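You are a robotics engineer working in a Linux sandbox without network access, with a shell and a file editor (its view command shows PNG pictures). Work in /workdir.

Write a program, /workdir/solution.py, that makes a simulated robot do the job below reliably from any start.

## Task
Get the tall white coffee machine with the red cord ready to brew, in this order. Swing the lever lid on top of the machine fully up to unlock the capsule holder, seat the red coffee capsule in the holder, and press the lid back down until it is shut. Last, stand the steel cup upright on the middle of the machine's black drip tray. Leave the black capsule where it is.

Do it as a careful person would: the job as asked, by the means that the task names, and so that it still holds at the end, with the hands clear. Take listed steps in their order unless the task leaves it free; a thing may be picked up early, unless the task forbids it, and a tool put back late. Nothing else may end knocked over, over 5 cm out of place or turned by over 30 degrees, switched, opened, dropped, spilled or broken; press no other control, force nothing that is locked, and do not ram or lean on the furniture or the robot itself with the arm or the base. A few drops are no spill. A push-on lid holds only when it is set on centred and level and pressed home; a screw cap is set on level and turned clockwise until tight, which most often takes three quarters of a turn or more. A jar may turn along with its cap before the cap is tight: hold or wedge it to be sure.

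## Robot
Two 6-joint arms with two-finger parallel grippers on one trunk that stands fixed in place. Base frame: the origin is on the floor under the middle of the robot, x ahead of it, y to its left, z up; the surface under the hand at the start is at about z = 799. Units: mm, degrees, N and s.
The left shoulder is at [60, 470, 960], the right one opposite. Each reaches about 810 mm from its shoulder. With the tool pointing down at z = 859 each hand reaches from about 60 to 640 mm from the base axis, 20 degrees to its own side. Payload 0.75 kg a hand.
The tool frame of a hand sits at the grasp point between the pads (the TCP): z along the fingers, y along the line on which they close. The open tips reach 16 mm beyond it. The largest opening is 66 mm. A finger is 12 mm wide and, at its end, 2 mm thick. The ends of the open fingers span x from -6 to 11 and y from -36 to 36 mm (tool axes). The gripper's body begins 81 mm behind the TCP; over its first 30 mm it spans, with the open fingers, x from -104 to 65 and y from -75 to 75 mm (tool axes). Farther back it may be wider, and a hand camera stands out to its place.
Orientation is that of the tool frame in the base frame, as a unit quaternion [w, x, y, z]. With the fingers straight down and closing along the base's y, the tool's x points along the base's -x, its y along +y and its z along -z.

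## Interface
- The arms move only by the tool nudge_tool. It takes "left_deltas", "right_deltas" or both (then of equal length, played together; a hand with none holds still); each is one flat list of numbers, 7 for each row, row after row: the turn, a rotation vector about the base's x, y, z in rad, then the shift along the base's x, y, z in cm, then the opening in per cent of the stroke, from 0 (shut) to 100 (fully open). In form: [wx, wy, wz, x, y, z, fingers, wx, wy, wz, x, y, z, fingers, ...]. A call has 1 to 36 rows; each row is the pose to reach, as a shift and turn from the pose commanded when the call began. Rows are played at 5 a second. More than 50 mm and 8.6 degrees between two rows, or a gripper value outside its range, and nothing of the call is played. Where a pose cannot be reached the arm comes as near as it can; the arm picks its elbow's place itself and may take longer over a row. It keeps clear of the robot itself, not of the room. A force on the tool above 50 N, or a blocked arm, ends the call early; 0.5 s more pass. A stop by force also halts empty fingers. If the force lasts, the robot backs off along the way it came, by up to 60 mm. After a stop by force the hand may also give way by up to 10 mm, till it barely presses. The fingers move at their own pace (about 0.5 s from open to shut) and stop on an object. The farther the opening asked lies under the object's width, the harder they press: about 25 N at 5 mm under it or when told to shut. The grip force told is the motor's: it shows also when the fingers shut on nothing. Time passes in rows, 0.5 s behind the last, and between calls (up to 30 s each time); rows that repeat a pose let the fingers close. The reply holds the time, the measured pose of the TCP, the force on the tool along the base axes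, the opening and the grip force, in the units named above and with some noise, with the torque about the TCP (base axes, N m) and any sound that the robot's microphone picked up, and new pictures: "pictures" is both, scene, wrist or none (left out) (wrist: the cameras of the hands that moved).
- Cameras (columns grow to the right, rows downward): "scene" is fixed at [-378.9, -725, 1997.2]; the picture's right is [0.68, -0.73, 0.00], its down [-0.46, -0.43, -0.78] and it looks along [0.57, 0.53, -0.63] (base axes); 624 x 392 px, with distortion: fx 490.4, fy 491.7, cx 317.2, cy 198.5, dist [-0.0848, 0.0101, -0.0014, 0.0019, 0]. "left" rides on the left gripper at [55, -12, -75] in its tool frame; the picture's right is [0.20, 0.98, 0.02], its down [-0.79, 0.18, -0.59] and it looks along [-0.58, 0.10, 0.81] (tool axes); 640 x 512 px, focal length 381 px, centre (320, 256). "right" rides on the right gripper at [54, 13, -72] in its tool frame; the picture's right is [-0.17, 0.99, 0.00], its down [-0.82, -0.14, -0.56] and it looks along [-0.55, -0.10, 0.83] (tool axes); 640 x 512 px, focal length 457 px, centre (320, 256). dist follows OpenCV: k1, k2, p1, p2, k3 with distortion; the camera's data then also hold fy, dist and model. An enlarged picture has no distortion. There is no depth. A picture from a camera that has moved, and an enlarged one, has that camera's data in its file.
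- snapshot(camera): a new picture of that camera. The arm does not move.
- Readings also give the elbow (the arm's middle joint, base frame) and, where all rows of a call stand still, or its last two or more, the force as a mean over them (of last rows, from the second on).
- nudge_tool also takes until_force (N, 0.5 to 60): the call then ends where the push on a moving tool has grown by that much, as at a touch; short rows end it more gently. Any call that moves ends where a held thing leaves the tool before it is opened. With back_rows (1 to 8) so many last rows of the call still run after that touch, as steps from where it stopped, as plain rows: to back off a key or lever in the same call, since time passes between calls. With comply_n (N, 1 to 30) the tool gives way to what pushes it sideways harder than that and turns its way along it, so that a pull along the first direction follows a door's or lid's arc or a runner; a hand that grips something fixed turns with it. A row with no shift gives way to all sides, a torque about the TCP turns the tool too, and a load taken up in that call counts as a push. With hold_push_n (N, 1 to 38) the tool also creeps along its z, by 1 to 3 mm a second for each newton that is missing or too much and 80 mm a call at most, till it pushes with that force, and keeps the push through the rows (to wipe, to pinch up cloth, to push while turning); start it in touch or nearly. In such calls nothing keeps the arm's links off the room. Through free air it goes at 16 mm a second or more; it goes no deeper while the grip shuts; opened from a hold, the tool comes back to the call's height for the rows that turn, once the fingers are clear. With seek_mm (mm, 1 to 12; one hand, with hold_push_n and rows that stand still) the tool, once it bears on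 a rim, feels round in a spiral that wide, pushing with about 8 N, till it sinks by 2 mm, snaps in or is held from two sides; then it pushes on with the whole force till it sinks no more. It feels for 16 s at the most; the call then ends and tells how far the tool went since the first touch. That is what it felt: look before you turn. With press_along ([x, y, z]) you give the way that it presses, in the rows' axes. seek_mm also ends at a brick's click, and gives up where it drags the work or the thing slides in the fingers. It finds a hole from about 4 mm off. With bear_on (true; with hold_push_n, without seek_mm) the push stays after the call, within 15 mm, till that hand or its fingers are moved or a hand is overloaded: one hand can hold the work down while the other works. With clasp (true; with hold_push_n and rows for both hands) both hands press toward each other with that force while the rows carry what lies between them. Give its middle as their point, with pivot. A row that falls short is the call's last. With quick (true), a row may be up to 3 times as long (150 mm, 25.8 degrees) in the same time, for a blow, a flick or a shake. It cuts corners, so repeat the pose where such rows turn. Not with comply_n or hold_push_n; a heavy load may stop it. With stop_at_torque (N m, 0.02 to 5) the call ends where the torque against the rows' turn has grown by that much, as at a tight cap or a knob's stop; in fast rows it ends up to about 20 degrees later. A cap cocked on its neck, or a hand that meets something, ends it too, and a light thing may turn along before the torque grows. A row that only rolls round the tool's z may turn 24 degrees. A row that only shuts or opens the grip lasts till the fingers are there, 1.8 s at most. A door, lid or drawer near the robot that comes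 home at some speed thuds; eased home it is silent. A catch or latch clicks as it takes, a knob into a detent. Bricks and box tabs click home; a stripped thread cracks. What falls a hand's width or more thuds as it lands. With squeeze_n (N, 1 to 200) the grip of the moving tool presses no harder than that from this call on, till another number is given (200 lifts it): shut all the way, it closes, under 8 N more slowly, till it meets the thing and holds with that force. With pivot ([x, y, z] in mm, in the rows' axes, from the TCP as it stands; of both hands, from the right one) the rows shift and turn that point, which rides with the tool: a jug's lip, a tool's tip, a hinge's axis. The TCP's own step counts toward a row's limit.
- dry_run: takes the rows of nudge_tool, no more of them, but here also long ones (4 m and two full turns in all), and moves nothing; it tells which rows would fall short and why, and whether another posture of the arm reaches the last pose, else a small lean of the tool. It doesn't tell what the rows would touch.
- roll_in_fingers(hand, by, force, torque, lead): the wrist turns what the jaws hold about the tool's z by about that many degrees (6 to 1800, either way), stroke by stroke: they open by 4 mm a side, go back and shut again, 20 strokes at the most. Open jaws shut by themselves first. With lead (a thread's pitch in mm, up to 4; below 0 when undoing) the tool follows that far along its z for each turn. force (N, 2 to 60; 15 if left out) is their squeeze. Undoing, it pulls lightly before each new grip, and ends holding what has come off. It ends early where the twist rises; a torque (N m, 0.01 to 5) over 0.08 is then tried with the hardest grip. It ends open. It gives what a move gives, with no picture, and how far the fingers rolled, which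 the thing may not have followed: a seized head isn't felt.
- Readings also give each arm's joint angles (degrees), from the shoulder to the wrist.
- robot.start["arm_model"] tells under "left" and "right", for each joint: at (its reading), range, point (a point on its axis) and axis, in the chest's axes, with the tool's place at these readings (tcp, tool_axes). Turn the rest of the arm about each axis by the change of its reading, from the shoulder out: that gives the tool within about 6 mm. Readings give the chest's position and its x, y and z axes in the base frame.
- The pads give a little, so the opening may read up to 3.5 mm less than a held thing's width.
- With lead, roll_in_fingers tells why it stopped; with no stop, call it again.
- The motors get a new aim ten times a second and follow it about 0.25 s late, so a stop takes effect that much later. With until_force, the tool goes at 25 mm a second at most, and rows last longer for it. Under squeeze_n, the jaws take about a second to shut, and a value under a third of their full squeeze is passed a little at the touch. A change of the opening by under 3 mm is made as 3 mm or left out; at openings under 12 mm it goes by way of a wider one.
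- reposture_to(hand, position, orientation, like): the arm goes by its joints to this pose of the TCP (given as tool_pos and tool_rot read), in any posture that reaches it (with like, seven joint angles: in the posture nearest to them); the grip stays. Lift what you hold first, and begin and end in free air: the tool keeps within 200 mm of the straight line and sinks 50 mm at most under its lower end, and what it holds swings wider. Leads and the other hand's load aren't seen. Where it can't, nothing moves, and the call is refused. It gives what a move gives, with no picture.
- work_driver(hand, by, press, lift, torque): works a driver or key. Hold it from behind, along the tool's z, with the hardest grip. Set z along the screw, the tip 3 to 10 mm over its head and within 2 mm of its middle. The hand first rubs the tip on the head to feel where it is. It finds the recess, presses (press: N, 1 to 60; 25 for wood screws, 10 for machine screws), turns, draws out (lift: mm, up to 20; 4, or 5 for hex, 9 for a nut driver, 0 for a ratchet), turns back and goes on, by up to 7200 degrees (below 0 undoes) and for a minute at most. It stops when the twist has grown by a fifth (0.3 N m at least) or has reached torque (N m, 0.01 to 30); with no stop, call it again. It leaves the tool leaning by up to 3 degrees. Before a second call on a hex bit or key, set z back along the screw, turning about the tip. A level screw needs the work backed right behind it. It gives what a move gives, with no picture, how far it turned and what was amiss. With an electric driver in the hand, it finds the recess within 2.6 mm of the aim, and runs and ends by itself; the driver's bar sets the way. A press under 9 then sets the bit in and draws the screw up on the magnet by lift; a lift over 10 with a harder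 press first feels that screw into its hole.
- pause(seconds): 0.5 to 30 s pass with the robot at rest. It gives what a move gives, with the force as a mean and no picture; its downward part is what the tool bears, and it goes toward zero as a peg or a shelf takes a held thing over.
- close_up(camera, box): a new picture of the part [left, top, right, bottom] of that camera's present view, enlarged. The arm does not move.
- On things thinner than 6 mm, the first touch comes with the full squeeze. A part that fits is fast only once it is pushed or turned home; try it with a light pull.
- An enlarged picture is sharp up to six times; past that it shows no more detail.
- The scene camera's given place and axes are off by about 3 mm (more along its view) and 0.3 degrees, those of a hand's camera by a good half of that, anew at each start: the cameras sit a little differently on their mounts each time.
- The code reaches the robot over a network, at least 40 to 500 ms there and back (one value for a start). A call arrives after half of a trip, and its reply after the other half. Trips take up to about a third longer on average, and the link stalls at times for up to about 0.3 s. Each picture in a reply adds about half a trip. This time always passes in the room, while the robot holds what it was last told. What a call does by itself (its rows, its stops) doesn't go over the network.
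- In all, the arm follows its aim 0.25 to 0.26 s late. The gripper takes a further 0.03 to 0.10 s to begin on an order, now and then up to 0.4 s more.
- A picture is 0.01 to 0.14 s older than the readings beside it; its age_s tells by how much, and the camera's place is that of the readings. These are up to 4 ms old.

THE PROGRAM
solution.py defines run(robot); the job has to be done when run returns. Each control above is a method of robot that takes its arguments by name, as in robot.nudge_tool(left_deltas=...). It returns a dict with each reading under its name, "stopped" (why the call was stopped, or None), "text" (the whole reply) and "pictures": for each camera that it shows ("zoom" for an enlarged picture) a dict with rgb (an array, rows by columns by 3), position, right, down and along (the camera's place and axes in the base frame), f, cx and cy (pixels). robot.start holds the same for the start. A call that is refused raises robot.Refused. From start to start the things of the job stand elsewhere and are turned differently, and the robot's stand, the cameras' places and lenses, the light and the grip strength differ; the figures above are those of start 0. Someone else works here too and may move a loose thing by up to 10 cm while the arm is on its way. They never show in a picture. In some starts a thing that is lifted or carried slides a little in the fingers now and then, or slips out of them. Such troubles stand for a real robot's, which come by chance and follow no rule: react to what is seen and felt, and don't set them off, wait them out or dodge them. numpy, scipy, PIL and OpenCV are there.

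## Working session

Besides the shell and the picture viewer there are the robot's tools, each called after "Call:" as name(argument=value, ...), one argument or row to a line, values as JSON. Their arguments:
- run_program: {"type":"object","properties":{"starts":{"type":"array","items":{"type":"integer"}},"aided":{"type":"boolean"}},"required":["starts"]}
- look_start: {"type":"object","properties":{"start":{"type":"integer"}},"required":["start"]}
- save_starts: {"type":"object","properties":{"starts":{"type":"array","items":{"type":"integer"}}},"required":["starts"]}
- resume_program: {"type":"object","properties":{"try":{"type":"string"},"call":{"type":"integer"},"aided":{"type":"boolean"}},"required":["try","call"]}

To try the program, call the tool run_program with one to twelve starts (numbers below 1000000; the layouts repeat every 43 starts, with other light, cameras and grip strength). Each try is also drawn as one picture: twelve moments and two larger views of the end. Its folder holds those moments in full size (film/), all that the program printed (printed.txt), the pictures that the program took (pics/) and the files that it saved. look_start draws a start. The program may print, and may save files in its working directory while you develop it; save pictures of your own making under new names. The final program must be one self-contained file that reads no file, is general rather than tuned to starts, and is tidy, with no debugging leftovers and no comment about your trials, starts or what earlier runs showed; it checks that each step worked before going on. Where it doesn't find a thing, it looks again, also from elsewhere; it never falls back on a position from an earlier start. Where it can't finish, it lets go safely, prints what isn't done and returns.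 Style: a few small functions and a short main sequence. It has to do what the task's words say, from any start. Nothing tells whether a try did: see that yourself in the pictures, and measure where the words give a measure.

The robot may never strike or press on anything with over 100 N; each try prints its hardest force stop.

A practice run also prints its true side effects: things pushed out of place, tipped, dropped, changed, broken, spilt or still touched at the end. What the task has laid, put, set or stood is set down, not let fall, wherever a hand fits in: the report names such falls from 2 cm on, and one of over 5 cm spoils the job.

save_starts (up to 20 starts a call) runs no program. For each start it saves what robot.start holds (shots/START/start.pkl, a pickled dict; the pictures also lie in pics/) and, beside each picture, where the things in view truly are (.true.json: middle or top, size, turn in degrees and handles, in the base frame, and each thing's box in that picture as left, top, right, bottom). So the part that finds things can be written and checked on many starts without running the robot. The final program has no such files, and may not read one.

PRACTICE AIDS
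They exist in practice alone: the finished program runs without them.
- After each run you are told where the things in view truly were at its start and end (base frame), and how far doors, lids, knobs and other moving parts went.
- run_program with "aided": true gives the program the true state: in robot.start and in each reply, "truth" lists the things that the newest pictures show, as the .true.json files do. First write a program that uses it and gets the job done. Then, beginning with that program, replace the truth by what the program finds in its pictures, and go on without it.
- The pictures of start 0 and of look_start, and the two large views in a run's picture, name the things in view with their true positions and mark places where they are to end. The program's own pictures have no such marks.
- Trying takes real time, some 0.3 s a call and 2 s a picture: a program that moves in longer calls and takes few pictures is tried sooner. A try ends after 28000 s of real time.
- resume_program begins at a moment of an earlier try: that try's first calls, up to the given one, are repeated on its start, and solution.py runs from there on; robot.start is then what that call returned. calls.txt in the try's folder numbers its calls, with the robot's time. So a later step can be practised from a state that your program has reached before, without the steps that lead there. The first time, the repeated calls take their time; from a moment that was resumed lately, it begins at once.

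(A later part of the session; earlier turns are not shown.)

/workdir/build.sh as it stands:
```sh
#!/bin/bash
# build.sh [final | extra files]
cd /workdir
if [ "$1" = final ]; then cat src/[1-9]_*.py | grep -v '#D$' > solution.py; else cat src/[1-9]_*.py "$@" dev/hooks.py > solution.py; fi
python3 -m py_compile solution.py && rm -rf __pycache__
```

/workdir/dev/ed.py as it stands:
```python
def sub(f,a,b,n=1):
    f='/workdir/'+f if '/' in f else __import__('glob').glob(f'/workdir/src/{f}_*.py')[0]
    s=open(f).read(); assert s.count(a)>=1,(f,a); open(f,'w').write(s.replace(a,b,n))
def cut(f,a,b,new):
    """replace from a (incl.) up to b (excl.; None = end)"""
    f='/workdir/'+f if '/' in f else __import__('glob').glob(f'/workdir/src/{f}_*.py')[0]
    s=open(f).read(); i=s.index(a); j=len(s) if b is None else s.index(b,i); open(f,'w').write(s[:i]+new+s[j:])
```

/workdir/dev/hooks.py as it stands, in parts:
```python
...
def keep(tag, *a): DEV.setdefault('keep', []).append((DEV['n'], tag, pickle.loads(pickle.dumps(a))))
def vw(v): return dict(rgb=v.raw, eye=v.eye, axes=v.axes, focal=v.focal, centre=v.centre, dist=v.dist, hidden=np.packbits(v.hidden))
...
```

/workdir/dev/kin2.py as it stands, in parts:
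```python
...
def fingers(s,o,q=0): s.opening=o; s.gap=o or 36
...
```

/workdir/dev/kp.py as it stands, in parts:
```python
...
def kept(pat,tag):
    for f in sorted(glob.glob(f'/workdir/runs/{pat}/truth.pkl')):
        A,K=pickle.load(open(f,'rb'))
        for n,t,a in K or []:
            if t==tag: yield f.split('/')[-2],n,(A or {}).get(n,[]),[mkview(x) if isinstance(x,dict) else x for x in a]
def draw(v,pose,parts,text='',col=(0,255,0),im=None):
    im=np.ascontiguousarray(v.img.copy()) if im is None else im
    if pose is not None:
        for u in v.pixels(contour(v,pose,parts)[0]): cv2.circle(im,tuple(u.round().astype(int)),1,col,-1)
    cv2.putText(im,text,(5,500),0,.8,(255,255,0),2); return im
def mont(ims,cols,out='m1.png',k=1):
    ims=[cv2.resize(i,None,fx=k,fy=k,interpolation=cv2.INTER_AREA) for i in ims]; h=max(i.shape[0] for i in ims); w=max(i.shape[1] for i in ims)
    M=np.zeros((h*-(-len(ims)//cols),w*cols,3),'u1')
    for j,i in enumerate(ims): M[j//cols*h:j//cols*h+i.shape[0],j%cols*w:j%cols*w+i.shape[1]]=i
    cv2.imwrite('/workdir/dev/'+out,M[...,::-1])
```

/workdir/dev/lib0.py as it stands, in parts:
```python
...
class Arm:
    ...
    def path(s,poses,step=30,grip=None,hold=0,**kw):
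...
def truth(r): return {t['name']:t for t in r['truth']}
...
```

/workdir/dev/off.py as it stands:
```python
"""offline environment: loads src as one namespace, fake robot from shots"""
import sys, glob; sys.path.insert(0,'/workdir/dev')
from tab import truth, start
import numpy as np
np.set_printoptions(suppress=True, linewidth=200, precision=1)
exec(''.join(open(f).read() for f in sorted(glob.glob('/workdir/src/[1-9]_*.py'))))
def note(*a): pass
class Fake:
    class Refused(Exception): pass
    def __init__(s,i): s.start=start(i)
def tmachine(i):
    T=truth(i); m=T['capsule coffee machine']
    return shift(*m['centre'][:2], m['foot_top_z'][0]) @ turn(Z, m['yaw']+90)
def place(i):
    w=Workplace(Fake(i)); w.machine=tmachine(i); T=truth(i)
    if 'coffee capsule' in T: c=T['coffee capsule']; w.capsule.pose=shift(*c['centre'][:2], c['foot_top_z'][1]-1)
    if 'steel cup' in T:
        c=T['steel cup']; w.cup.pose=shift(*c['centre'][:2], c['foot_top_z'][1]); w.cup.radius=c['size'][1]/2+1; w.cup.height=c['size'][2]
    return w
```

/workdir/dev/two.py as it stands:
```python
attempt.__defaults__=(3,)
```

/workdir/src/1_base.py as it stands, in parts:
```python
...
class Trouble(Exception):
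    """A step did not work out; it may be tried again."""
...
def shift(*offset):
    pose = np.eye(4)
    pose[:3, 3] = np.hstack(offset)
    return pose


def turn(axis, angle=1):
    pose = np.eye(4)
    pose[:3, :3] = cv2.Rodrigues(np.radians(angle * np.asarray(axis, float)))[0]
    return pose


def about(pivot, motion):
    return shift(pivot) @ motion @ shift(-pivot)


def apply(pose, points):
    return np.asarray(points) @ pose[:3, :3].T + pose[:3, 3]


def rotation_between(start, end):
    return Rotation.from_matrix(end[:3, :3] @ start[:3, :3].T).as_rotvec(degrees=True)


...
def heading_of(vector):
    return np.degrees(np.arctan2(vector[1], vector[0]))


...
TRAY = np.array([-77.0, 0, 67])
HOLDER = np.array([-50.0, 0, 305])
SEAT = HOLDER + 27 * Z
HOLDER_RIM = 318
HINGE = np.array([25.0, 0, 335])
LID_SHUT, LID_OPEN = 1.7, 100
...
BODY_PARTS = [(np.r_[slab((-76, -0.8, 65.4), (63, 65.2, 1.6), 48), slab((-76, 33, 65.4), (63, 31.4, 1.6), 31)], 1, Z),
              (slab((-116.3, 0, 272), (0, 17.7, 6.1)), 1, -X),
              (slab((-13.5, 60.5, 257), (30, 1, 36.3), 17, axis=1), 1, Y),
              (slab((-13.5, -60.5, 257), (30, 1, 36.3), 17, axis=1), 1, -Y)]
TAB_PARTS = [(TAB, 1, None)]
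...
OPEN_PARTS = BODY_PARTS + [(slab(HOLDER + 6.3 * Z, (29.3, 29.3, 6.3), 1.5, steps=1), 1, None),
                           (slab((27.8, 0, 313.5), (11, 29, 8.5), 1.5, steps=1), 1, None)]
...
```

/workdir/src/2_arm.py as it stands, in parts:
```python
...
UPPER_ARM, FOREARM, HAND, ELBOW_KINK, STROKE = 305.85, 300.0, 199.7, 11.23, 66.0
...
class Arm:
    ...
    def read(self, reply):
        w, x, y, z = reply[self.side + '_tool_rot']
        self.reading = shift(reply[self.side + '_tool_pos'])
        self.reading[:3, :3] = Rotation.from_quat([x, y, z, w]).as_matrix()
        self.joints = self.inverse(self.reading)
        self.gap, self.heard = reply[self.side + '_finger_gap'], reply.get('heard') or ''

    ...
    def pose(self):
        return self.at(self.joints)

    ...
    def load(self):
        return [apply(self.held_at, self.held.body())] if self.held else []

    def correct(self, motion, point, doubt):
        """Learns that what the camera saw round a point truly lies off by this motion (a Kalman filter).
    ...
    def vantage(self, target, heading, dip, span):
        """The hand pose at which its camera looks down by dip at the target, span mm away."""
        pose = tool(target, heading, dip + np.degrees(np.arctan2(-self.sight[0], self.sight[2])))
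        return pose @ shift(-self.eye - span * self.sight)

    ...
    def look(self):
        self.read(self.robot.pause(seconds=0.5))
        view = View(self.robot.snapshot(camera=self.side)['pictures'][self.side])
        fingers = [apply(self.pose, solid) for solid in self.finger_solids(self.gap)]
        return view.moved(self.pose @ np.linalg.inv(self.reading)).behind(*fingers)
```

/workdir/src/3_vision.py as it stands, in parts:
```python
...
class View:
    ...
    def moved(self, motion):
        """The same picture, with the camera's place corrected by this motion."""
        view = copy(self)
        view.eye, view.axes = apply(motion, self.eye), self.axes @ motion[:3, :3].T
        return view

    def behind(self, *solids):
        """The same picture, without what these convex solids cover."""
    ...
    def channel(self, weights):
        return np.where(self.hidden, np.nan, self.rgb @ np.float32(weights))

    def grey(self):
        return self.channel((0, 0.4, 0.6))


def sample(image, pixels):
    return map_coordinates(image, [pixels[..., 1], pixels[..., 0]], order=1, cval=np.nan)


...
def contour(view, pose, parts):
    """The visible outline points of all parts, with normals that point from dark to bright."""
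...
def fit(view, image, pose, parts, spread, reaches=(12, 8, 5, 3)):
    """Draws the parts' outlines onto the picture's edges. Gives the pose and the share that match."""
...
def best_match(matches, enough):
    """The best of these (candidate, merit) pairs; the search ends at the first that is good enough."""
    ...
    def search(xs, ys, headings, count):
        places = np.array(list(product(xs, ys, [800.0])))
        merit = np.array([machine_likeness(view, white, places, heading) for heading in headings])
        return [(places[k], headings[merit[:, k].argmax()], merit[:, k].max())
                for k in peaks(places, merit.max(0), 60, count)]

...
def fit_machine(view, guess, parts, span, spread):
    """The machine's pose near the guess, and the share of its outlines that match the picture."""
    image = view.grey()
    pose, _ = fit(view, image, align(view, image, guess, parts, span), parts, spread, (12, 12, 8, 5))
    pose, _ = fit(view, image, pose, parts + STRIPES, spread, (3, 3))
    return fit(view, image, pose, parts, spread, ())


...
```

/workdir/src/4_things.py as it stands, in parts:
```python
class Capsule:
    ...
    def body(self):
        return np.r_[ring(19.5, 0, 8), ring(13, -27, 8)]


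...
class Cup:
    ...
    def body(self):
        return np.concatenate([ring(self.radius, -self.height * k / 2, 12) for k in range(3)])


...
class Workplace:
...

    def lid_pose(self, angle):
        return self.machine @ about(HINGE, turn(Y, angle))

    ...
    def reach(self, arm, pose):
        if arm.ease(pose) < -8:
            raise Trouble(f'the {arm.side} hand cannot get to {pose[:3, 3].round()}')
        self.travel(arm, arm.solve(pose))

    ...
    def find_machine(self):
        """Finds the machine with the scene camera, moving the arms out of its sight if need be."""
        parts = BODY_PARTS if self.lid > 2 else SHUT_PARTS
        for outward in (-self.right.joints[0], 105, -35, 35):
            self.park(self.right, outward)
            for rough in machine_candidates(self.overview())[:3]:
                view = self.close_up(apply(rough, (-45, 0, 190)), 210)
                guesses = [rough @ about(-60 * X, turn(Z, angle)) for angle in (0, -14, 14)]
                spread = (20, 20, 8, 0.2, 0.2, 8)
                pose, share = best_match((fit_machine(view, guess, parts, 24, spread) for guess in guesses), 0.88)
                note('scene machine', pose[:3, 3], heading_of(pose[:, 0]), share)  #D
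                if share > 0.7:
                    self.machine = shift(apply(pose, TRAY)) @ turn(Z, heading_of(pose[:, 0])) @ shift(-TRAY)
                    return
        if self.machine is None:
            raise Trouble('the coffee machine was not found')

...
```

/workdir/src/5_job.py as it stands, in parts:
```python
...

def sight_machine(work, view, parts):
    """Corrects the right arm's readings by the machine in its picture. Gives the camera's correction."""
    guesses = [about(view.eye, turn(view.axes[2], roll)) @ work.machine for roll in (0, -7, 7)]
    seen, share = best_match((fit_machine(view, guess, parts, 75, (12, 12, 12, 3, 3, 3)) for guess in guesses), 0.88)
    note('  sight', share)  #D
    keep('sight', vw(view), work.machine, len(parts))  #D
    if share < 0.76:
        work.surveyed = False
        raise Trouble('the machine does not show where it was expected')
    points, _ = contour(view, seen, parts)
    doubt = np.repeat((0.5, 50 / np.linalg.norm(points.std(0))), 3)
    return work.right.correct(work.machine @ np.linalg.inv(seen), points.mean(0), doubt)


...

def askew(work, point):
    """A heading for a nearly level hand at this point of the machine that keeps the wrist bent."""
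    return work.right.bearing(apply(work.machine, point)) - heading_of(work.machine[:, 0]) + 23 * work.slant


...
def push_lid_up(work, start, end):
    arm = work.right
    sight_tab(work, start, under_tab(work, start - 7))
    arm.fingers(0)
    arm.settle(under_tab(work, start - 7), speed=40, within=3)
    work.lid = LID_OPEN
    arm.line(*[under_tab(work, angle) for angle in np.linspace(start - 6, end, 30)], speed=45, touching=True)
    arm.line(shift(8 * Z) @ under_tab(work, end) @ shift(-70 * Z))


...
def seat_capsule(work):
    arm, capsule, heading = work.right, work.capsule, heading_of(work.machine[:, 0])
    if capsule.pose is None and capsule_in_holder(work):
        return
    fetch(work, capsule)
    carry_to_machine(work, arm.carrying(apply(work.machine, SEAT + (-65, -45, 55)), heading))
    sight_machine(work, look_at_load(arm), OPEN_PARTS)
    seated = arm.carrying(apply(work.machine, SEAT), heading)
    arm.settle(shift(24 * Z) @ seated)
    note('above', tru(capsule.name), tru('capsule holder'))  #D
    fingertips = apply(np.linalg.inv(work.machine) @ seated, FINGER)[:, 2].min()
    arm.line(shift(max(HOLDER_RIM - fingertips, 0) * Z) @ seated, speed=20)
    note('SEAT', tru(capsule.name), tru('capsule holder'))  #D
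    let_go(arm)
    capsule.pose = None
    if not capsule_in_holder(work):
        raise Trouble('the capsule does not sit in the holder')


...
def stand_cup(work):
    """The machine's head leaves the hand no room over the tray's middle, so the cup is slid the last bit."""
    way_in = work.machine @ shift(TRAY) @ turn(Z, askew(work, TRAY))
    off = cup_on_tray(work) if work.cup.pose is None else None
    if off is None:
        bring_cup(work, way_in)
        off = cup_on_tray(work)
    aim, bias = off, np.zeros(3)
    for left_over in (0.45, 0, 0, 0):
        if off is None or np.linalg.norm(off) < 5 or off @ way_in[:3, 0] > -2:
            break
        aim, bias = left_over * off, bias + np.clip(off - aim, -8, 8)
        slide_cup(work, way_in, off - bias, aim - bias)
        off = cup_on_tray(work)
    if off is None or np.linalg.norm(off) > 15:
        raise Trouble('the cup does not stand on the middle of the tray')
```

```bash
cd /workdir/dev && cat > t17.py <<'E'
from kp import *
import re
class W: pass
def la(v,m):
    level = np.log((v.channel(Z) + 15) / (v.channel(Y) + 15)) / 0.15
    def contrast(angle):
        points, normals = contour(v, m@about(HINGE, turn(Y, angle)), TAB_PARTS)
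        pixels, across = v.pixels(points), np.multiply.outer((2, 4, 6), normals)
        steps = sample(level, pixels + across) - sample(level, pixels - across)
        return np.nan_to_num(steps).clip(-1, 1).sum() / (steps.size + 24)
    a=max(np.arange(-4, LID_OPEN + 6, 0.5), key=contrast); return '%5.1f %.2f'%(a,contrast(a))
ims=[]
for run,n,T,(v,m,k) in kept('027*','sight'):
    log=open(f'/workdir/runs/{run}/log.txt').read()
    g=re.search(rf'^{n} lid angle (\S+) (\S+) .*n=(\S+)',log,re.M)
    if not g or k!=6: continue
    out=[run[4:],n,'none',la(v,m)]
    for span,spread in ((75,(12,12,12,3,3,3)),(24,(5,5,5,.7,.7,.7)),):
        p,s=fit_machine(v,m,OPEN_PARTS,span,spread)
        out+=['|','%.2f'%s,(apply(p,HOLDER)-apply(m,HOLDER)).round(0),rotation_between(m,p).round(1),la(v.moved(m@np.linalg.inv(p)),m)]
    p,s=fit(v,v.grey(),m,OPEN_PARTS,(5,5,5,.7,.7,.7),(16,12,8,5,3))
    out+=['|','%.2f'%s,(apply(p,HOLDER)-apply(m,HOLDER)).round(0),rotation_between(m,p).round(1),la(v.moved(m@np.linalg.inv(p)),m)]
    print(*out)
    im=draw(v,m,OPEN_PARTS,col=(255,0,0)); im=draw(v,m@about(HINGE, turn(Y, 100)),TAB_PARTS,col=(255,0,0),im=im); ims.append(draw(v,p,OPEN_PARTS,run,im=im))
mont(ims[8:9]+ims[0:1],2)
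E
python3 t17.py
```

```text
start136 32 none 102.0 0.26 | 0.91 [ 6. -2.  0.] [-0.7 -1.  -1.7] 102.5 0.44 | 0.91 [ 6. -2.  0.] [-0.6 -1.  -1.6] 102.5 0.44 | 0.92 [ 6. -2.  0.] [-0.5 -0.9 -1.6] 103.0 0.47
start136 87 none 105.0 0.48 | 0.91 [ 6.  2. -5.] [-0.6 -1.1 -1.5] 102.5 0.44 | 0.91 [ 5.  2. -4.] [-0.6 -1.  -1.5] 102.5 0.44 | 0.90 [ 5.  2. -4.] [-0.5 -1.  -1.5] 103.0 0.45
start137 30 none 102.0 0.45 | 0.95 [5. 1. 0.] [-0.4 -0.9 -1.5] 102.0 0.49 | 0.95 [5. 1. 0.] [-0.4 -0.9 -1.5] 102.0 0.49 | 0.95 [5. 1. 1.] [-0.4 -0.8 -1.4] 102.0 0.49
start137 84 none 104.0 0.51 | 0.93 [ 5.  2. -5.] [-0.5 -1.  -1.3] 103.0 0.48 | 0.93 [ 5.  2. -5.] [-0.5 -1.  -1.3] 101.5 0.48 | 0.93 [ 5.  2. -5.] [-0.5 -0.9 -1.3] 101.5 0.49
start138 31 none 102.5 0.45 | 1.00 [-1. -3.  4.] [ 0.2  0.6 -0.3] 102.5 0.45 | 1.00 [-1. -3.  4.] [ 0.2  0.6 -0.3] 102.5 0.46 | 1.00 [-1. -3.  4.] [ 0.2  0.6 -0.3] 102.5 0.45
start138 84 none 105.5 0.52 | 1.00 [-0. -2. -2.] [ 0.   0.6 -0.2] 102.5 0.46 | 1.00 [-0. -2. -2.] [-0.   0.6 -0.2] 102.5 0.46 | 1.00 [-0. -2. -2.] [-0.   0.6 -0.2] 102.5 0.46
start140 33 none 101.0 0.43 | 1.00 [-1. -3.  5.] [ 0.2  0.4 -0.3] 102.5 0.47 | 1.00 [-1. -3.  5.] [ 0.2  0.4 -0.3] 102.5 0.47 | 1.00 [-1. -3.  5.] [ 0.2  0.4 -0.3] 102.5 0.47
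start140 86 none 104.5 0.51 | 1.00 [-1. -1. -1.] [-0.1  0.5 -0.2] 102.5 0.48 | 1.00 [-1. -1. -1.] [-0.1  0.5 -0.2] 102.5 0.49 | 1.00 [-1. -1. -1.] [-0.1  0.5 -0.2] 102.5 0.48
start141 30 none  99.5 0.35 | 0.88 [ 9.  5. -1.] [-0.7 -2.3 -2.9] 102.0 0.40 | 0.87 [ 9.  5. -1.] [-0.7 -2.3 -2.9] 102.0 0.40 | 0.88 [ 9.  5. -1.] [-0.7 -2.3 -2.9] 102.0 0.40
start141 83 none 103.5 0.45 | 0.86 [ 8.  5. -6.] [-0.9 -2.  -2.4] 102.0 0.41 | 0.86 [ 8.  5. -6.] [-0.8 -1.9 -2.4] 102.0 0.42 | 0.85 [ 8.  5. -5.] [-0.7 -1.9 -2.3] 102.0 0.42
start145 30 none  98.5 0.47 | 0.89 [ 6.  6. -1.] [-0.8 -1.7 -1.9] 102.0 0.45 | 0.89 [ 6.  6. -1.] [-0.8 -1.7 -1.9] 102.0 0.45 | 0.88 [ 6.  6. -1.] [-0.8 -1.7 -1.9] 102.0 0.45
start145 84 none 104.0 0.49 | 0.91 [ 6.  3. -6.] [-0.8 -1.5 -1.6] 101.0 0.46 | 0.91 [ 6.  3. -6.] [-0.8 -1.4 -1.6] 101.0 0.46 | 0.92 [ 6.  2. -6.] [-0.8 -1.4 -1.6] 101.0 0.46
start147 35 none 100.5 0.45 | 0.95 [3. 1. 0.] [-0.6 -1.2 -1.9] 102.0 0.51 | 0.95 [3. 1. 0.] [-0.7 -1.2 -1.9] 102.0 0.51 | 0.95 [3. 1. 1.] [-0.6 -1.1 -1.8] 102.0 0.51
start147 89 none 103.5 0.49 | 0.95 [ 3. -1. -3.] [-0.5 -0.8 -1.3] 102.0 0.52 | 0.95 [ 3. -1. -3.] [-0.5 -0.8 -1.3] 102.0 0.52 | 0.97 [ 3. -1. -3.] [-0.4 -0.7 -1.2] 102.0 0.52
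start151 30 none 102.0 0.41 | 0.92 [ 3. -4.  0.] [-1.  -0.4 -1. ] 102.5 0.48 | 0.92 [ 3. -4.  0.] [-1.  -0.4 -1. ] 102.5 0.48 | 0.92 [ 3. -4.  0.] [-0.9 -0.4 -1. ] 102.5 0.49
start151 58 none 103.5 0.48 | 0.93 [ 3. -2. -4.] [-0.8 -0.7 -1. ] 103.0 0.51 | 0.93 [ 3. -2. -4.] [-0.8 -0.6 -1. ] 103.0 0.51 | 0.93 [ 3. -2. -4.] [-0.7 -0.7 -1. ] 103.0 0.51
start153 30 none 100.5 0.45 | 0.96 [-4. -4.  4.] [-0.6 -0.5 -0.8] 102.5 0.46 | 0.96 [-4. -4.  4.] [-0.6 -0.5 -0.8] 102.5 0.46 | 0.86 [ 5.  4. -3.] [-1.3 -2.8 -2.7] 102.5 0.42
start153 84 none 104.0 0.51 | 0.89 [ 7.  6. -8.] [-1.3 -2.4 -2.4] 102.5 0.41 | 0.96 [-2. -2. -1.] [-0.5  0.1 -0.5] 102.5 0.48 | 0.89 [ 7.  6. -8.] [-1.1 -2.3 -2.3] 102.5 0.42
start154 32 none 101.5 0.43 | 0.89 [ 6. -3. -2.] [-1.8 -1.  -1.7] 102.5 0.49 | 0.89 [ 5. -3. -2.] [-1.7 -1.1 -1.7] 102.5 0.49 | 0.89 [ 5. -3. -2.] [-1.7 -1.1 -1.6] 102.0 0.49
start154 60 none 103.5 0.51 | 0.89 [ 7. -2. -7.] [-1.4 -1.2 -1.5] 102.5 0.49 | 0.89 [ 7. -2. -7.] [-1.4 -1.2 -1.5] 102.5 0.49 | 0.89 [ 7. -2. -7.] [-1.4 -1.2 -1.5] 102.5 0.49
start155 30 none 101.5 0.37 | 0.96 [ 0. -4.  5.] [ 0.1  0.3 -0.5] 103.0 0.41 | 0.96 [-0. -4.  5.] [ 0.1  0.3 -0.5] 103.0 0.41 | 0.96 [ 0. -4.  5.] [ 0.   0.3 -0.5] 102.5 0.42
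start155 84 none 104.0 0.51 | 0.96 [-2. -2. -0.] [-0.3  0.4 -0.3] 103.0 0.42 | 0.96 [-2. -2. -0.] [-0.3  0.5 -0.3] 103.0 0.42 | 0.96 [-2. -2. -0.] [-0.3  0.4 -0.3] 103.0 0.43
start156 32 none 100.0 0.50 | 1.00 [-3. -1.  5.] [-0.   0.5 -0.6] 102.5 0.46 | 1.00 [-3. -1.  5.] [-0.   0.5 -0.6] 102.5 0.46 | 1.00 [-3. -1.  5.] [-0.1  0.5 -0.6] 102.5 0.46
start156 87 none 105.5 0.49 | 1.00 [-4. -2. -2.] [-0.3  0.8 -0.4] 103.0 0.48 | 1.00 [-4. -2. -2.] [-0.3  0.8 -0.4] 103.0 0.48 | 1.00 [-4. -2. -2.] [-0.3  0.8 -0.4] 103.0 0.48
```

View /workdir/dev/m1.png

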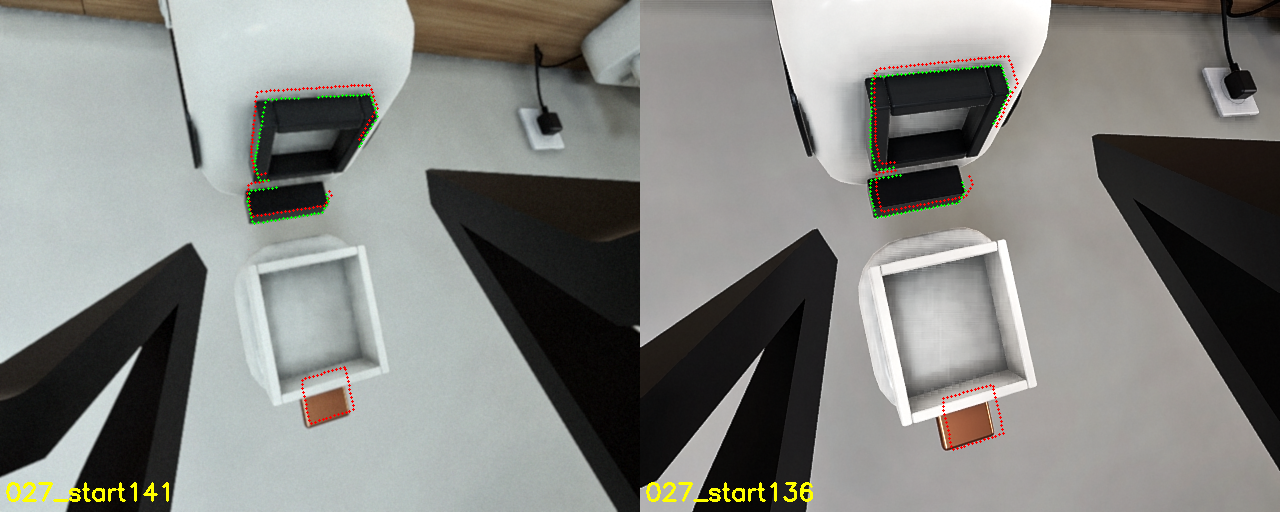

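```bash
cd /workdir/dev && cat > t18.py <<'E'
from kp import *
for f in sorted(glob.glob('/workdir/runs/027*/truth.pkl')):
    A,K=pickle.load(open(f,'rb'))
    d={}
    for n,T in A.items():
        for t in T: d.setdefault(t['name'],t)
    print(f.split('/')[-2],*[(k[-8:],d[k].get('size')) for k in ('capsule coffee machine','capsule holder','coffee capsule','capsule lid','coffee machine drip tray','steel cup') if k in d])
E
python3 t18.py
cat > t19.py <<'E'
from kp import *
ims=[]
for run,n,T,(v,m,k) in kept('027*','sight'):
    if k!=6 or n>50 or run[-3:] not in ('141','140'): continue
    p,s=fit_machine(v,m,OPEN_PARTS,75,(12,12,12,3,3,3))
    u=v.pixels(apply(p,HOLDER)).astype(int)
    im=v.img[u[1]-70:u[1]+100,u[0]-100:u[0]+100]
    ims.append(cv2.resize(((im/255)**.5*255).astype('u1'),None,fx=3.5,fy=3.5,interpolation=cv2.INTER_CUBIC)[::-1,::-1])
mont(ims,2)
E
python3 t19.py
```

```text
027_start136 (' machine', [150.0, 290.0, 325.0]) ('e holder', [44.0, 44.0]) (' capsule', [39.0, 39.0, 28.0]) ('sule lid', None) ('rip tray', [120.0, 116.0]) ('teel cup', [71.0, 68.0, 80.0])
027_start137 (' machine', [150.0, 290.0, 325.0]) ('e holder', [44.0, 44.0]) (' capsule', [39.0, 39.0, 28.0]) ('sule lid', None) ('rip tray', [120.0, 116.0]) ('teel cup', [72.0, 69.0, 75.0])
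027_start138 (' machine', [150.0, 290.0, 325.0]) ('e holder', [44.0, 44.0]) (' capsule', [39.0, 39.0, 28.0]) ('sule lid', None) ('rip tray', [120.0, 116.0]) ('teel cup', [71.0, 67.0, 74.0])
027_start140 (' machine', [150.0, 290.0, 325.0]) ('e holder', [44.0, 44.0]) (' capsule', [39.0, 39.0, 28.0]) ('sule lid', None) ('rip tray', [120.0, 116.0]) ('teel cup', [67.0, 64.0, 84.0])
027_start141 (' machine', [150.0, 290.0, 325.0]) ('e holder', [44.0, 44.0]) (' capsule', [39.0, 39.0, 28.0]) ('sule lid', None) ('rip tray', [120.0, 116.0]) ('teel cup', [72.0, 69.0, 84.0])
027_start145 (' machine', [150.0, 290.0, 325.0]) ('e holder', [44.0, 44.0]) (' capsule', [39.0, 39.0, 28.0]) ('sule lid', None) ('rip tray', [120.0, 116.0]) ('teel cup', [73.0, 70.0, 85.0])
027_start147 (' machine', [150.0, 290.0, 325.0]) ('e holder', [44.0, 44.0]) (' capsule', [39.0, 39.0, 28.0]) ('sule lid', None) ('rip tray', [120.0, 116.0]) ('teel cup', [67.0, 63.0, 76.0])
027_start151 (' machine', [150.0, 290.0, 325.0]) ('e holder', [44.0, 44.0]) (' capsule', [39.0, 39.0, 28.0]) ('sule lid', None) ('rip tray', [120.0, 116.0]) ('teel cup', [71.0, 67.0, 79.0])
027_start153 (' machine', [150.0, 290.0, 325.0]) ('e holder', [44.0, 44.0]) (' capsule', [39.0, 39.0, 28.0]) ('sule lid', None) ('rip tray', [120.0, 116.0]) ('teel cup', [72.0, 68.0, 83.0])
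027_start154 (' machine', [150.0, 290.0, 325.0]) ('e holder', [44.0, 44.0]) (' capsule', [39.0, 39.0, 28.0]) ('sule lid', None) ('rip tray', [120.0, 116.0]) ('teel cup', [77.0, 74.0, 81.0])
027_start155 (' machine', [150.0, 290.0, 325.0]) ('e holder', [44.0, 44.0]) (' capsule', [39.0, 39.0, 28.0]) ('sule lid', None) ('rip tray', [120.0, 116.0]) ('teel cup', [73.0, 69.0, 85.0])
027_start156 (' machine', [150.0, 290.0, 325.0]) ('e holder', [44.0, 44.0]) (' capsule', [39.0, 39.0, 28.0]) ('sule lid', None) ('rip tray', [120.0, 116.0]) ('teel cup', [74.0, 71.0, 74.0])
```

View /workdir/dev/m1.png

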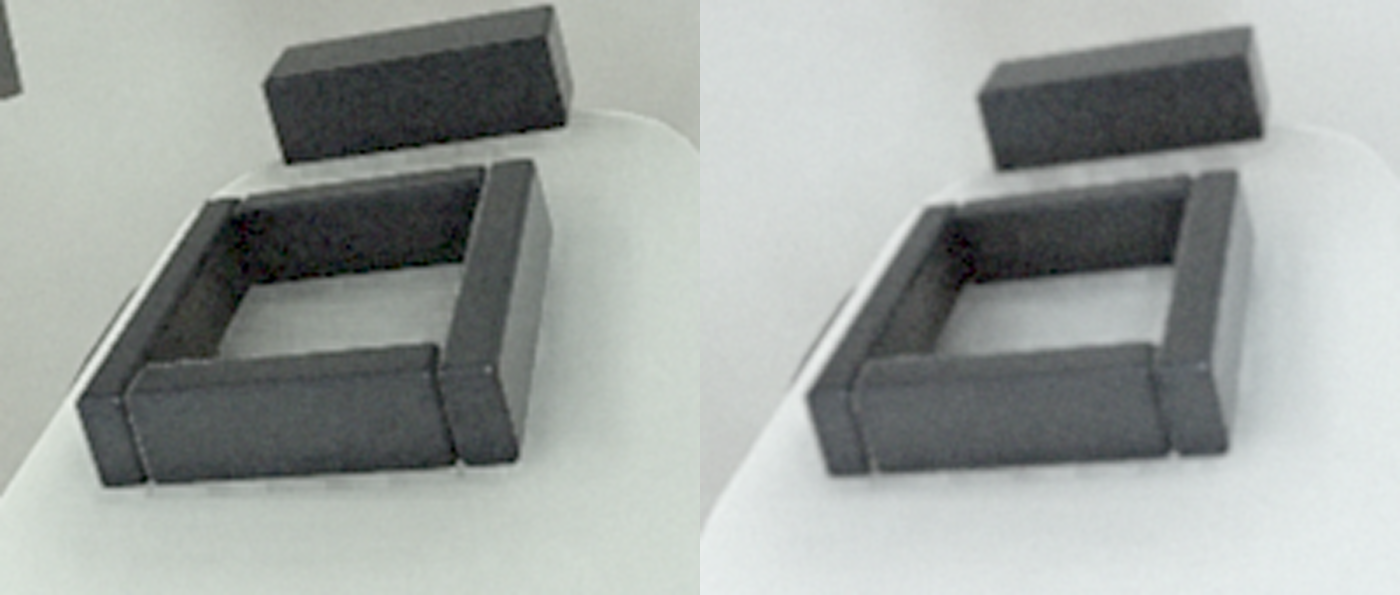

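```bash
cd /workdir && python3 - <<'E'
import sys; sys.path.insert(0,'dev')
from ed import *
cut('5','def sight_machine','def askew','''def machine_in(work, view, parts):
    """The machine's pose as these parts of it show in a picture of the right hand's camera."""
    guesses = [about(view.eye, turn(view.axes[2], roll)) @ work.machine for roll in (0, -7, 7)]
    seen, share = best_match((fit_machine(view, guess, parts, 75, (12, 12, 12, 3, 3, 3)) for guess in guesses), 0.88)
    note('  sight', share)  #D
    keep('sight', vw(view), work.machine, len(parts))  #D
    if share < 0.76:
        work.surveyed = False
        raise Trouble('the machine does not show where it was expected')
    return seen


def sight_machine(work, view, parts):
    """Corrects the right arm's readings by the machine in its picture. Gives the camera's correction."""
    seen = machine_in(work, view, parts)
    points, _ = contour(view, seen, parts)
    doubt = np.repeat((0.5, 50 / np.linalg.norm(points.std(0))), 3)
    return work.right.correct(work.machine @ np.linalg.inv(seen), points.mean(0), doubt)


def look_from(work, target, heading, dip, span):
    """A picture of this point of the machine, taken with the open right hand."""
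    work.right.opening = STROKE
    work.reach(work.right, work.machine @ work.right.vantage(target, heading, dip, span))
    return work.right.look()


def view_from(work, target, heading, dip, span, parts, *in_the_way):
    """Such a picture, after the arm's readings have been corrected by these parts in it."""
    view = look_from(work, target, heading, dip, span)
    return view.moved(sight_machine(work, view.behind(*in_the_way), parts))


def view_front(work):
    return view_from(work, (-105, 0, 215), 0, 45, 300, BODY_PARTS)


def view_top(work):
    """Looks at the raised lid from a little to one side. The holder gleams too much there to correct the arm by."""
    view = look_from(work, (-15, 0, 372), 24, 12, 225)
    capsule = apply(work.machine @ shift(SEAT), work.capsule.body())
    return view.moved(work.machine @ np.linalg.inv(machine_in(work, view.behind(capsule), OPEN_PARTS)))


''')
E
for d in runs/026* runs/027*; do echo $d $(grep 'scene machine' $d/log.txt | head -1| cut -d']' -f2); grep -E 'hold .*False|STAND|cup on tray' $d/log.txt | tail -n +2 | grep -B1 -A9 STAND | cut -c1-75; done
```

```text
runs/026_start19 5.2 1.0
150 hold 5.4 [8.3 -31.4 -11.1] False c=[416 -319 950] t=21 a=150
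158 STAND 9 c=[477 -324 925] t=21 a=158 t=[502 -333 876] a=158
164 cup on tray [-8.7 13.5 83.7] 0.42 c=[490 -319 918] t=0 a=164 t=[502 -33
173 cup on tray [-9.3 13.6 84.1] 0.35 c=[490 -319 918] t=0 a=173 t=[502 -33
183 cup on tray [0.4 5.6 84.2] 0.04 c=[500 -326 918] t=0 a=183 t=[502 -333 
runs/026_start20 -36.3 0.81
runs/026_start33 6.1 0.86
runs/026_start34 11.2 0.86
147 hold 4.9 [7 31.3 -11.2] False c=[370 22 860] t=2 a=147
162 STAND 8 c=[517 -269 910] t=10 a=162 t=[535 -274 868] a=162
168 cup on tray [-15.4 8.2 78.6] 0.53 c=[521 -268 906] t=0 a=168 t=[535 -27
178 cup on tray [-0.2 4 77.6] 0.57 c=[536 -270 906] t=0 a=178 t=[535 -274 8
runs/026_start38 5.2 0.89
182 hold 5.0 [6.1 -30.2 -11 ] False c=[437 -311 944] t=10 a=182
191 STAND 9 c=[501 -312 915] t=13 a=191 t=[529 -321 869] a=191
197 cup on tray [-18.1 11.4 82.1] 0.14 c=[509 -310 910] t=0 a=197 t=[529 -3
208 cup on tray [-6.3 9.9 81.5] 0.34 c=[521 -310 910] t=0 a=208 t=[529 -321
218 cup on tray [-0.1 2 81.7] 0.3 c=[528 -318 910] t=0 a=218 t=[529 -321 86
runs/026_start42 -32.9 0.93
133 STAND 8 c=[366 -766 906] t=17 a=133 t=[398 -771 861] a=133
139 cup on tray [-21.9 -9.4 77.5] 0.73 c=[373 -764 900] t=0 a=139 t=[398 -7
149 cup on tray [-19.7 -9.9 77.2] 0.69 c=[374 -766 900] t=0 a=149 t=[398 -7
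158 cup on tray [-4.6 -2.2 77.2] 0.21 c=[391 -768 900] t=0 a=158 t=[398 -77
167 cup on tray [-0.3 0.2 76.8] 0.23 c=[395 -768 900] t=0 a=167 t=[398 -771
runs/027_start136 3.5 0.84
152 hold 6.0 [5.2 -30.4 -11.2] False c=[468 -347 940] t=10 a=152
161 STAND 9 c=[530 -359 914] t=11 a=161 t=[559 -370 870] a=161
167 cup on tray [-33.4 6.3 82.2] 1.0 c=[527 -364 910] t=0 a=167 t=[559 -370
177 cup on tray [-18.2 7.2 82.2] 0.84 c=[543 -363 910] t=0 a=177 t=[559 -37
187 cup on tray [3.2 0.3 78.7] 0.17 c=[561 -369 910] t=0 a=187 t=[559 -370 
runs/027_start137 8.2 0.92
153 hold 8.0 [1.5 -28.1 -9.5] False c=[446 -298 936] t=10 a=153
162 STAND 9 c=[507 -302 910] t=11 a=162 t=[545 -308 868] a=162
168 cup on tray [-39.4 3.8 77.7] 1.0 c=[506 -309 906] t=0 a=168 t=[545 -308
177 cup on tray [-18.5 6.9 76.1] 0.63 c=[526 -303 906] t=0 a=177 t=[545 -30
187 cup on tray [0.9 0.7 75.4] 0.5 c=[545 -306 906] t=0 a=187 t=[545 -308 8
runs/027_start138 9.9 0.88
150 hold 6.1 [6.1 -29.7 -10.7] False c=[434 -272 929] t=15 a=150
159 STAND 9 c=[495 -273 901] t=16 a=159 t=[525 -272 858] a=159
165 cup on tray [-28.5 9.5 76.4] 0.83 c=[496 -267 895] t=0 a=165 t=[525 -27
176 cup on tray [-22.5 5.6 76.3] 0.62 c=[503 -269 895] t=0 a=176 t=[525 -27
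186 cup on tray [-2.8 0.5 75.6] 0.15 c=[523 -271 895] t=0 a=186 t=[525 -272
runs/027_start140 4.2 0.88
147 hold 7.1 [8.4 -27.6 -11.6] False c=[435 -323 946] t=13 a=147
157 STAND 9 c=[497 -328 915] t=14 a=157 t=[528 -334 868] a=157
163 cup on tray [-21.2 4.9 83.8] 0.68 c=[506 -329 910] t=0 a=163 t=[528 -33
173 cup on tray [-14.9 6.7 83.5] 0.74 c=[512 -327 910] t=0 a=173 t=[528 -33
183 cup on tray [-1.4 0.8 84.1] 0.63 c=[527 -332 910] t=0 a=183 t=[528 -334
runs/027_start141 6.4 0.99
150 hold 8.0 [6.6 -31.4 -10.6] False c=[507 -321 931] t=12 a=150
157 STAND 9 c=[570 -336 907] t=15 a=157 t=[589 -347 859] a=157
163 cup on tray [-8.7 14.8 84.3] 0.85 c=[579 -332 901] t=0 a=163 t=[589 -34
172 cup on tray [8.6 10.9 83 ] 1.4 c=[595 -334 901] t=0 a=172 t=[589 -347 8
runs/027_start145 3.4 0.92
148 hold 5.4 [6.6 -31.4 -12.1] False c=[432 -309 943] t=12 a=148
157 STAND 9 c=[494 -314 915] t=13 a=157 t=[521 -321 868] a=157
163 cup on tray [-19.7 6.8 85.8] 0.28 c=[500 -315 910] t=0 a=163 t=[521 -32
174 cup on tray [-8.2 7.9 85.3] 0.46 c=[511 -313 910] t=0 a=174 t=[521 -321
184 cup on tray [-0.5 0.8 85.4] 0.14 c=[520 -320 910] t=0 a=184 t=[521 -321
runs/027_start147 5.0 0.88
155 hold 4.3 [6.1 -27.6 -11.8] False c=[475 -280 937] t=19 a=155
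162 STAND 9 c=[534 -280 912] t=19 a=162 t=[562 -288 867] a=162
168 cup on tray [-17.2 8.7 77.9] 0.54 c=[545 -280 905] t=0 a=168 t=[562 -28
178 cup on tray [-10.1 9.5 78.1] 0.43 c=[553 -279 905] t=0 a=178 t=[562 -28
187 cup on tray [-0.7 3.3 76.8] 0.29 c=[562 -284 905] t=0 a=187 t=[562 -288
runs/027_start151 -30.6 0.84
98 hold 4.8 [5.2 29.5 -10.3] False c=[340 -766 936] t=14 a=98
106 STAND 9 c=[397 -785 910] t=15 a=106 t=[428 -791 866] a=106
112 cup on tray [-27.7 -11.9 81.1] 0.61 c=[399 -787 905] t=0 a=112 t=[428 -
123 cup on tray [-17.6 -11.7 80.8] 0.63 c=[408 -792 905] t=0 a=123 t=[428 -
133 cup on tray [-1.7 0.5 80.2] 0.14 c=[428 -790 905] t=0 a=133 t=[428 -791
runs/027_start153 11.0 0.92
182 hold 5.2 [6.6 -30.7 -10.7] False c=[452 -258 939] t=10 a=182
192 STAND 9 c=[516 -256 912] t=11 a=192 t=[547 -260 866] a=192
198 cup on tray [-28.3 4.4 83.1] 0.77 c=[517 -260 907] t=0 a=198 t=[547 -26
207 cup on tray [-11 3.1 82.8] 0.47 c=[534 -258 907] t=0 a=207 t=[547 -260 
217 cup on tray [1.2 -1.2 82 ] 0.55 c=[546 -260 907] t=0 a=217 t=[547 -260 
runs/027_start154 -29.2 0.85
98 hold 6.2 [6.1 31.5 -10.8] False c=[294 -793 925] t=12 a=98
105 STAND 8 c=[348 -820 903] t=12 a=105 t=[377 -831 857] a=105
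111 cup on tray [-23.4 -6.8 82.4] 0.75 c=[354 -825 898] t=0 a=111 t=[377 -8
121 cup on tray [-12.5 -6.6 81.6] 0.48 c=[363 -830 898] t=0 a=121 t=[377 -8
131 cup on tray [-0.9 -0.8 81.7] 0.17 c=[376 -831 898] t=0 a=131 t=[377 -83
runs/027_start155 12.3 0.9
150 hold 6.1 [7.6 -31 -10.5] False c=[463 -284 943] t=13 a=150
159 STAND 9 c=[525 -287 917] t=13 a=159 t=[554 -295 869] a=159
165 cup on tray [-21 17.5 85.6] 0.6 c=[529 -282 912] t=0 a=165 t=[554 -295 
175 cup on tray [-10.9 12.3 85.5] 0.7 c=[540 -284 912] t=0 a=175 t=[554 -29
184 cup on tray [-0.8 0.9 85.3] 0.14 c=[553 -293 912] t=0 a=184 t=[554 -295
runs/027_start156 11.1 0.88
152 hold 7.6 [7 -30.8 -10.8] False c=[441 -252 941] t=10 a=152
160 STAND 9 c=[504 -251 912] t=11 a=160 t=[537 -259 871] a=160
166 cup on tray [-29.5 10.2 76.9] 0.81 c=[507 -253 908] t=0 a=166 t=[537 -2
175 cup on tray [-19.4 12.8 77.5] 0.48 c=[518 -249 908] t=0 a=175 t=[537 -2
184 cup on tray [1.1 2.3 75.5] 0.6 c=[538 -255 908] t=0 a=184 t=[537 -259 8
```

```bash
cd /workdir && grep -n "def machine_in\|def look_from\|def view_top" src/5_job.py && cd dev && cat > t20.py <<'E'
from kp import *
for f in sorted(glob.glob(f'/workdir/runs/{sys.argv[1]}/truth.pkl')):
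    A,K=pickle.load(open(f,'rb'))
    out=[];last=None
    for n,T in (A or {}).items():
        for t in T:
            if t['name']=='capsule coffee machine':
                c=np.r_[t['centre'][:2],t['yaw']]
                if last is not None and np.abs(c-last).max()>0.9: out.append((n,(c-last).round(1).tolist()))
                last=c
    print(f.split('/')[-2],out)
E
python3 t20.py '02[67]*'
```

```text
5:def machine_in(work, view, parts):
25:def look_from(work, target, heading, dip, span):
42:def view_top(work):
026_start19 [(26, [-1.0, 0.0, 0.0]), (117, [1.0, 0.0, 0.0])]
026_start20 [(26, [0.0, -1.0, 0.0]), (27, [0.0, 1.0, 0.0]), (64, [-1.0, 0.0, 0.0])]
026_start33 [(30, [1.0, 1.0, 0.0]), (31, [-1.0, -1.0, 0.0])]
026_start34 [(26, [2.0, 0.0, 0.0]), (27, [-2.0, -1.0, 0.0])]
026_start38 [(30, [1.0, 1.0, 0.0]), (31, [-1.0, -1.0, 0.0]), (93, [0.0, 1.0, 0.0])]
026_start42 [(26, [0.0, 0.0, 1.0])]
027_start136 [(28, [1.0, 0.0, 0.0]), (29, [-1.0, 0.0, 0.0])]
027_start137 [(26, [1.0, 0.0, 0.0]), (27, [-1.0, 0.0, 0.0])]
027_start138 [(27, [1.0, 1.0, 0.0]), (28, [-1.0, -1.0, 0.0])]
027_start140 [(29, [1.0, 0.0, 0.0]), (30, [-1.0, 0.0, 0.0])]
027_start141 [(26, [2.0, 0.0, 0.0]), (27, [-2.0, 0.0, 0.0]), (89, [0.0, 1.0, 0.0]), (90, [0.0, -1.0, 0.0]), (92, [-3.0, 7.0, -3.0])]
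027_start145 [(26, [1.0, 0.0, 0.0]), (27, [-1.0, -1.0, 0.0]), (90, [0.0, 1.0, 0.0])]
027_start147 [(31, [1.0, 1.0, -1.0]), (32, [-1.0, 0.0, 0.0])]
027_start151 []
027_start153 [(26, [2.0, 1.0, 0.0]), (27, [-2.0, 0.0, 0.0])]
027_start154 [(28, [0.0, -1.0, 0.0]), (67, [0.0, 1.0, 0.0])]
027_start155 [(26, [1.0, 0.0, 0.0]), (27, [-1.0, 0.0, 0.0])]
027_start156 [(28, [1.0, 0.0, 0.0]), (29, [-1.0, 0.0, 0.0]), (94, [-1.0, 0.0, 0.0]), (95, [1.0, 0.0, 0.0]), (103, [-1.0, 0.0, 0.0])]
```

```bash
cd /workdir && python3 - <<'E'
import sys; sys.path.insert(0,'dev')
from ed import *
sub('5','''def view_front(work):
    return view_from(work, (-105, 0, 215), 0, 45, 300, BODY_PARTS)
''','''def view_front(work):
    """Looks at the machine's front. Once the arm's error is known there, this shows if the machine has shifted."""
    view = look_from(work, (-105, 0, 215), 0, 45, 300)
    if work.surveyed:
        work.place_machine(machine_in(work, view, BODY_PARTS))
    return view.moved(sight_machine(work, view, BODY_PARTS))
''')
sub('4','''                    self.machine = shift(apply(pose, TRAY)) @ turn(Z, heading_of(pose[:, 0])) @ shift(-TRAY)
                    return
''','''                    return self.place_machine(pose)
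''')
sub('4','''    def lid_pose(self, angle):''','''    def place_machine(self, seen):
        """Takes the machine to stand upright where it was seen."""
        self.machine = shift(apply(seen, TRAY)) @ turn(Z, heading_of(seen[:, 0])) @ shift(-TRAY)
        note('  machine', self.machine[:3, 3], heading_of(seen[:, 0]))  #D

    def lid_pose(self, angle):''')
sub('5','''    arm.fingers(0)
    if not 26 < arm.gap < 41:''','''    arm.fingers(0, squeeze=15)
    if not 26 < arm.gap < 41:''')
sub('5','''max(HOLDER_RIM - fingertips, 0) * Z''','''np.clip(HOLDER_RIM - 1 - fingertips, 0, 8) * Z''')
sub('5','''    for left_over in (0.45, 0, 0, 0):
        if off is None or np.linalg.norm(off) < 5 or off @ way_in[:3, 0] > -2:
            break
        aim, bias = left_over * off, bias + np.clip(off - aim, -8, 8)
''','''    for short in (13, 0, 0, 0):
        if off is None or np.linalg.norm(off) < 5 or off @ way_in[:3, 0] > -2:
            break
        aim, bias = off * min(short / np.linalg.norm(off), 1), bias + np.clip(off - aim, -8, 8)
''')
E
./build.sh dev/two.py
```

```text
(no output)
```

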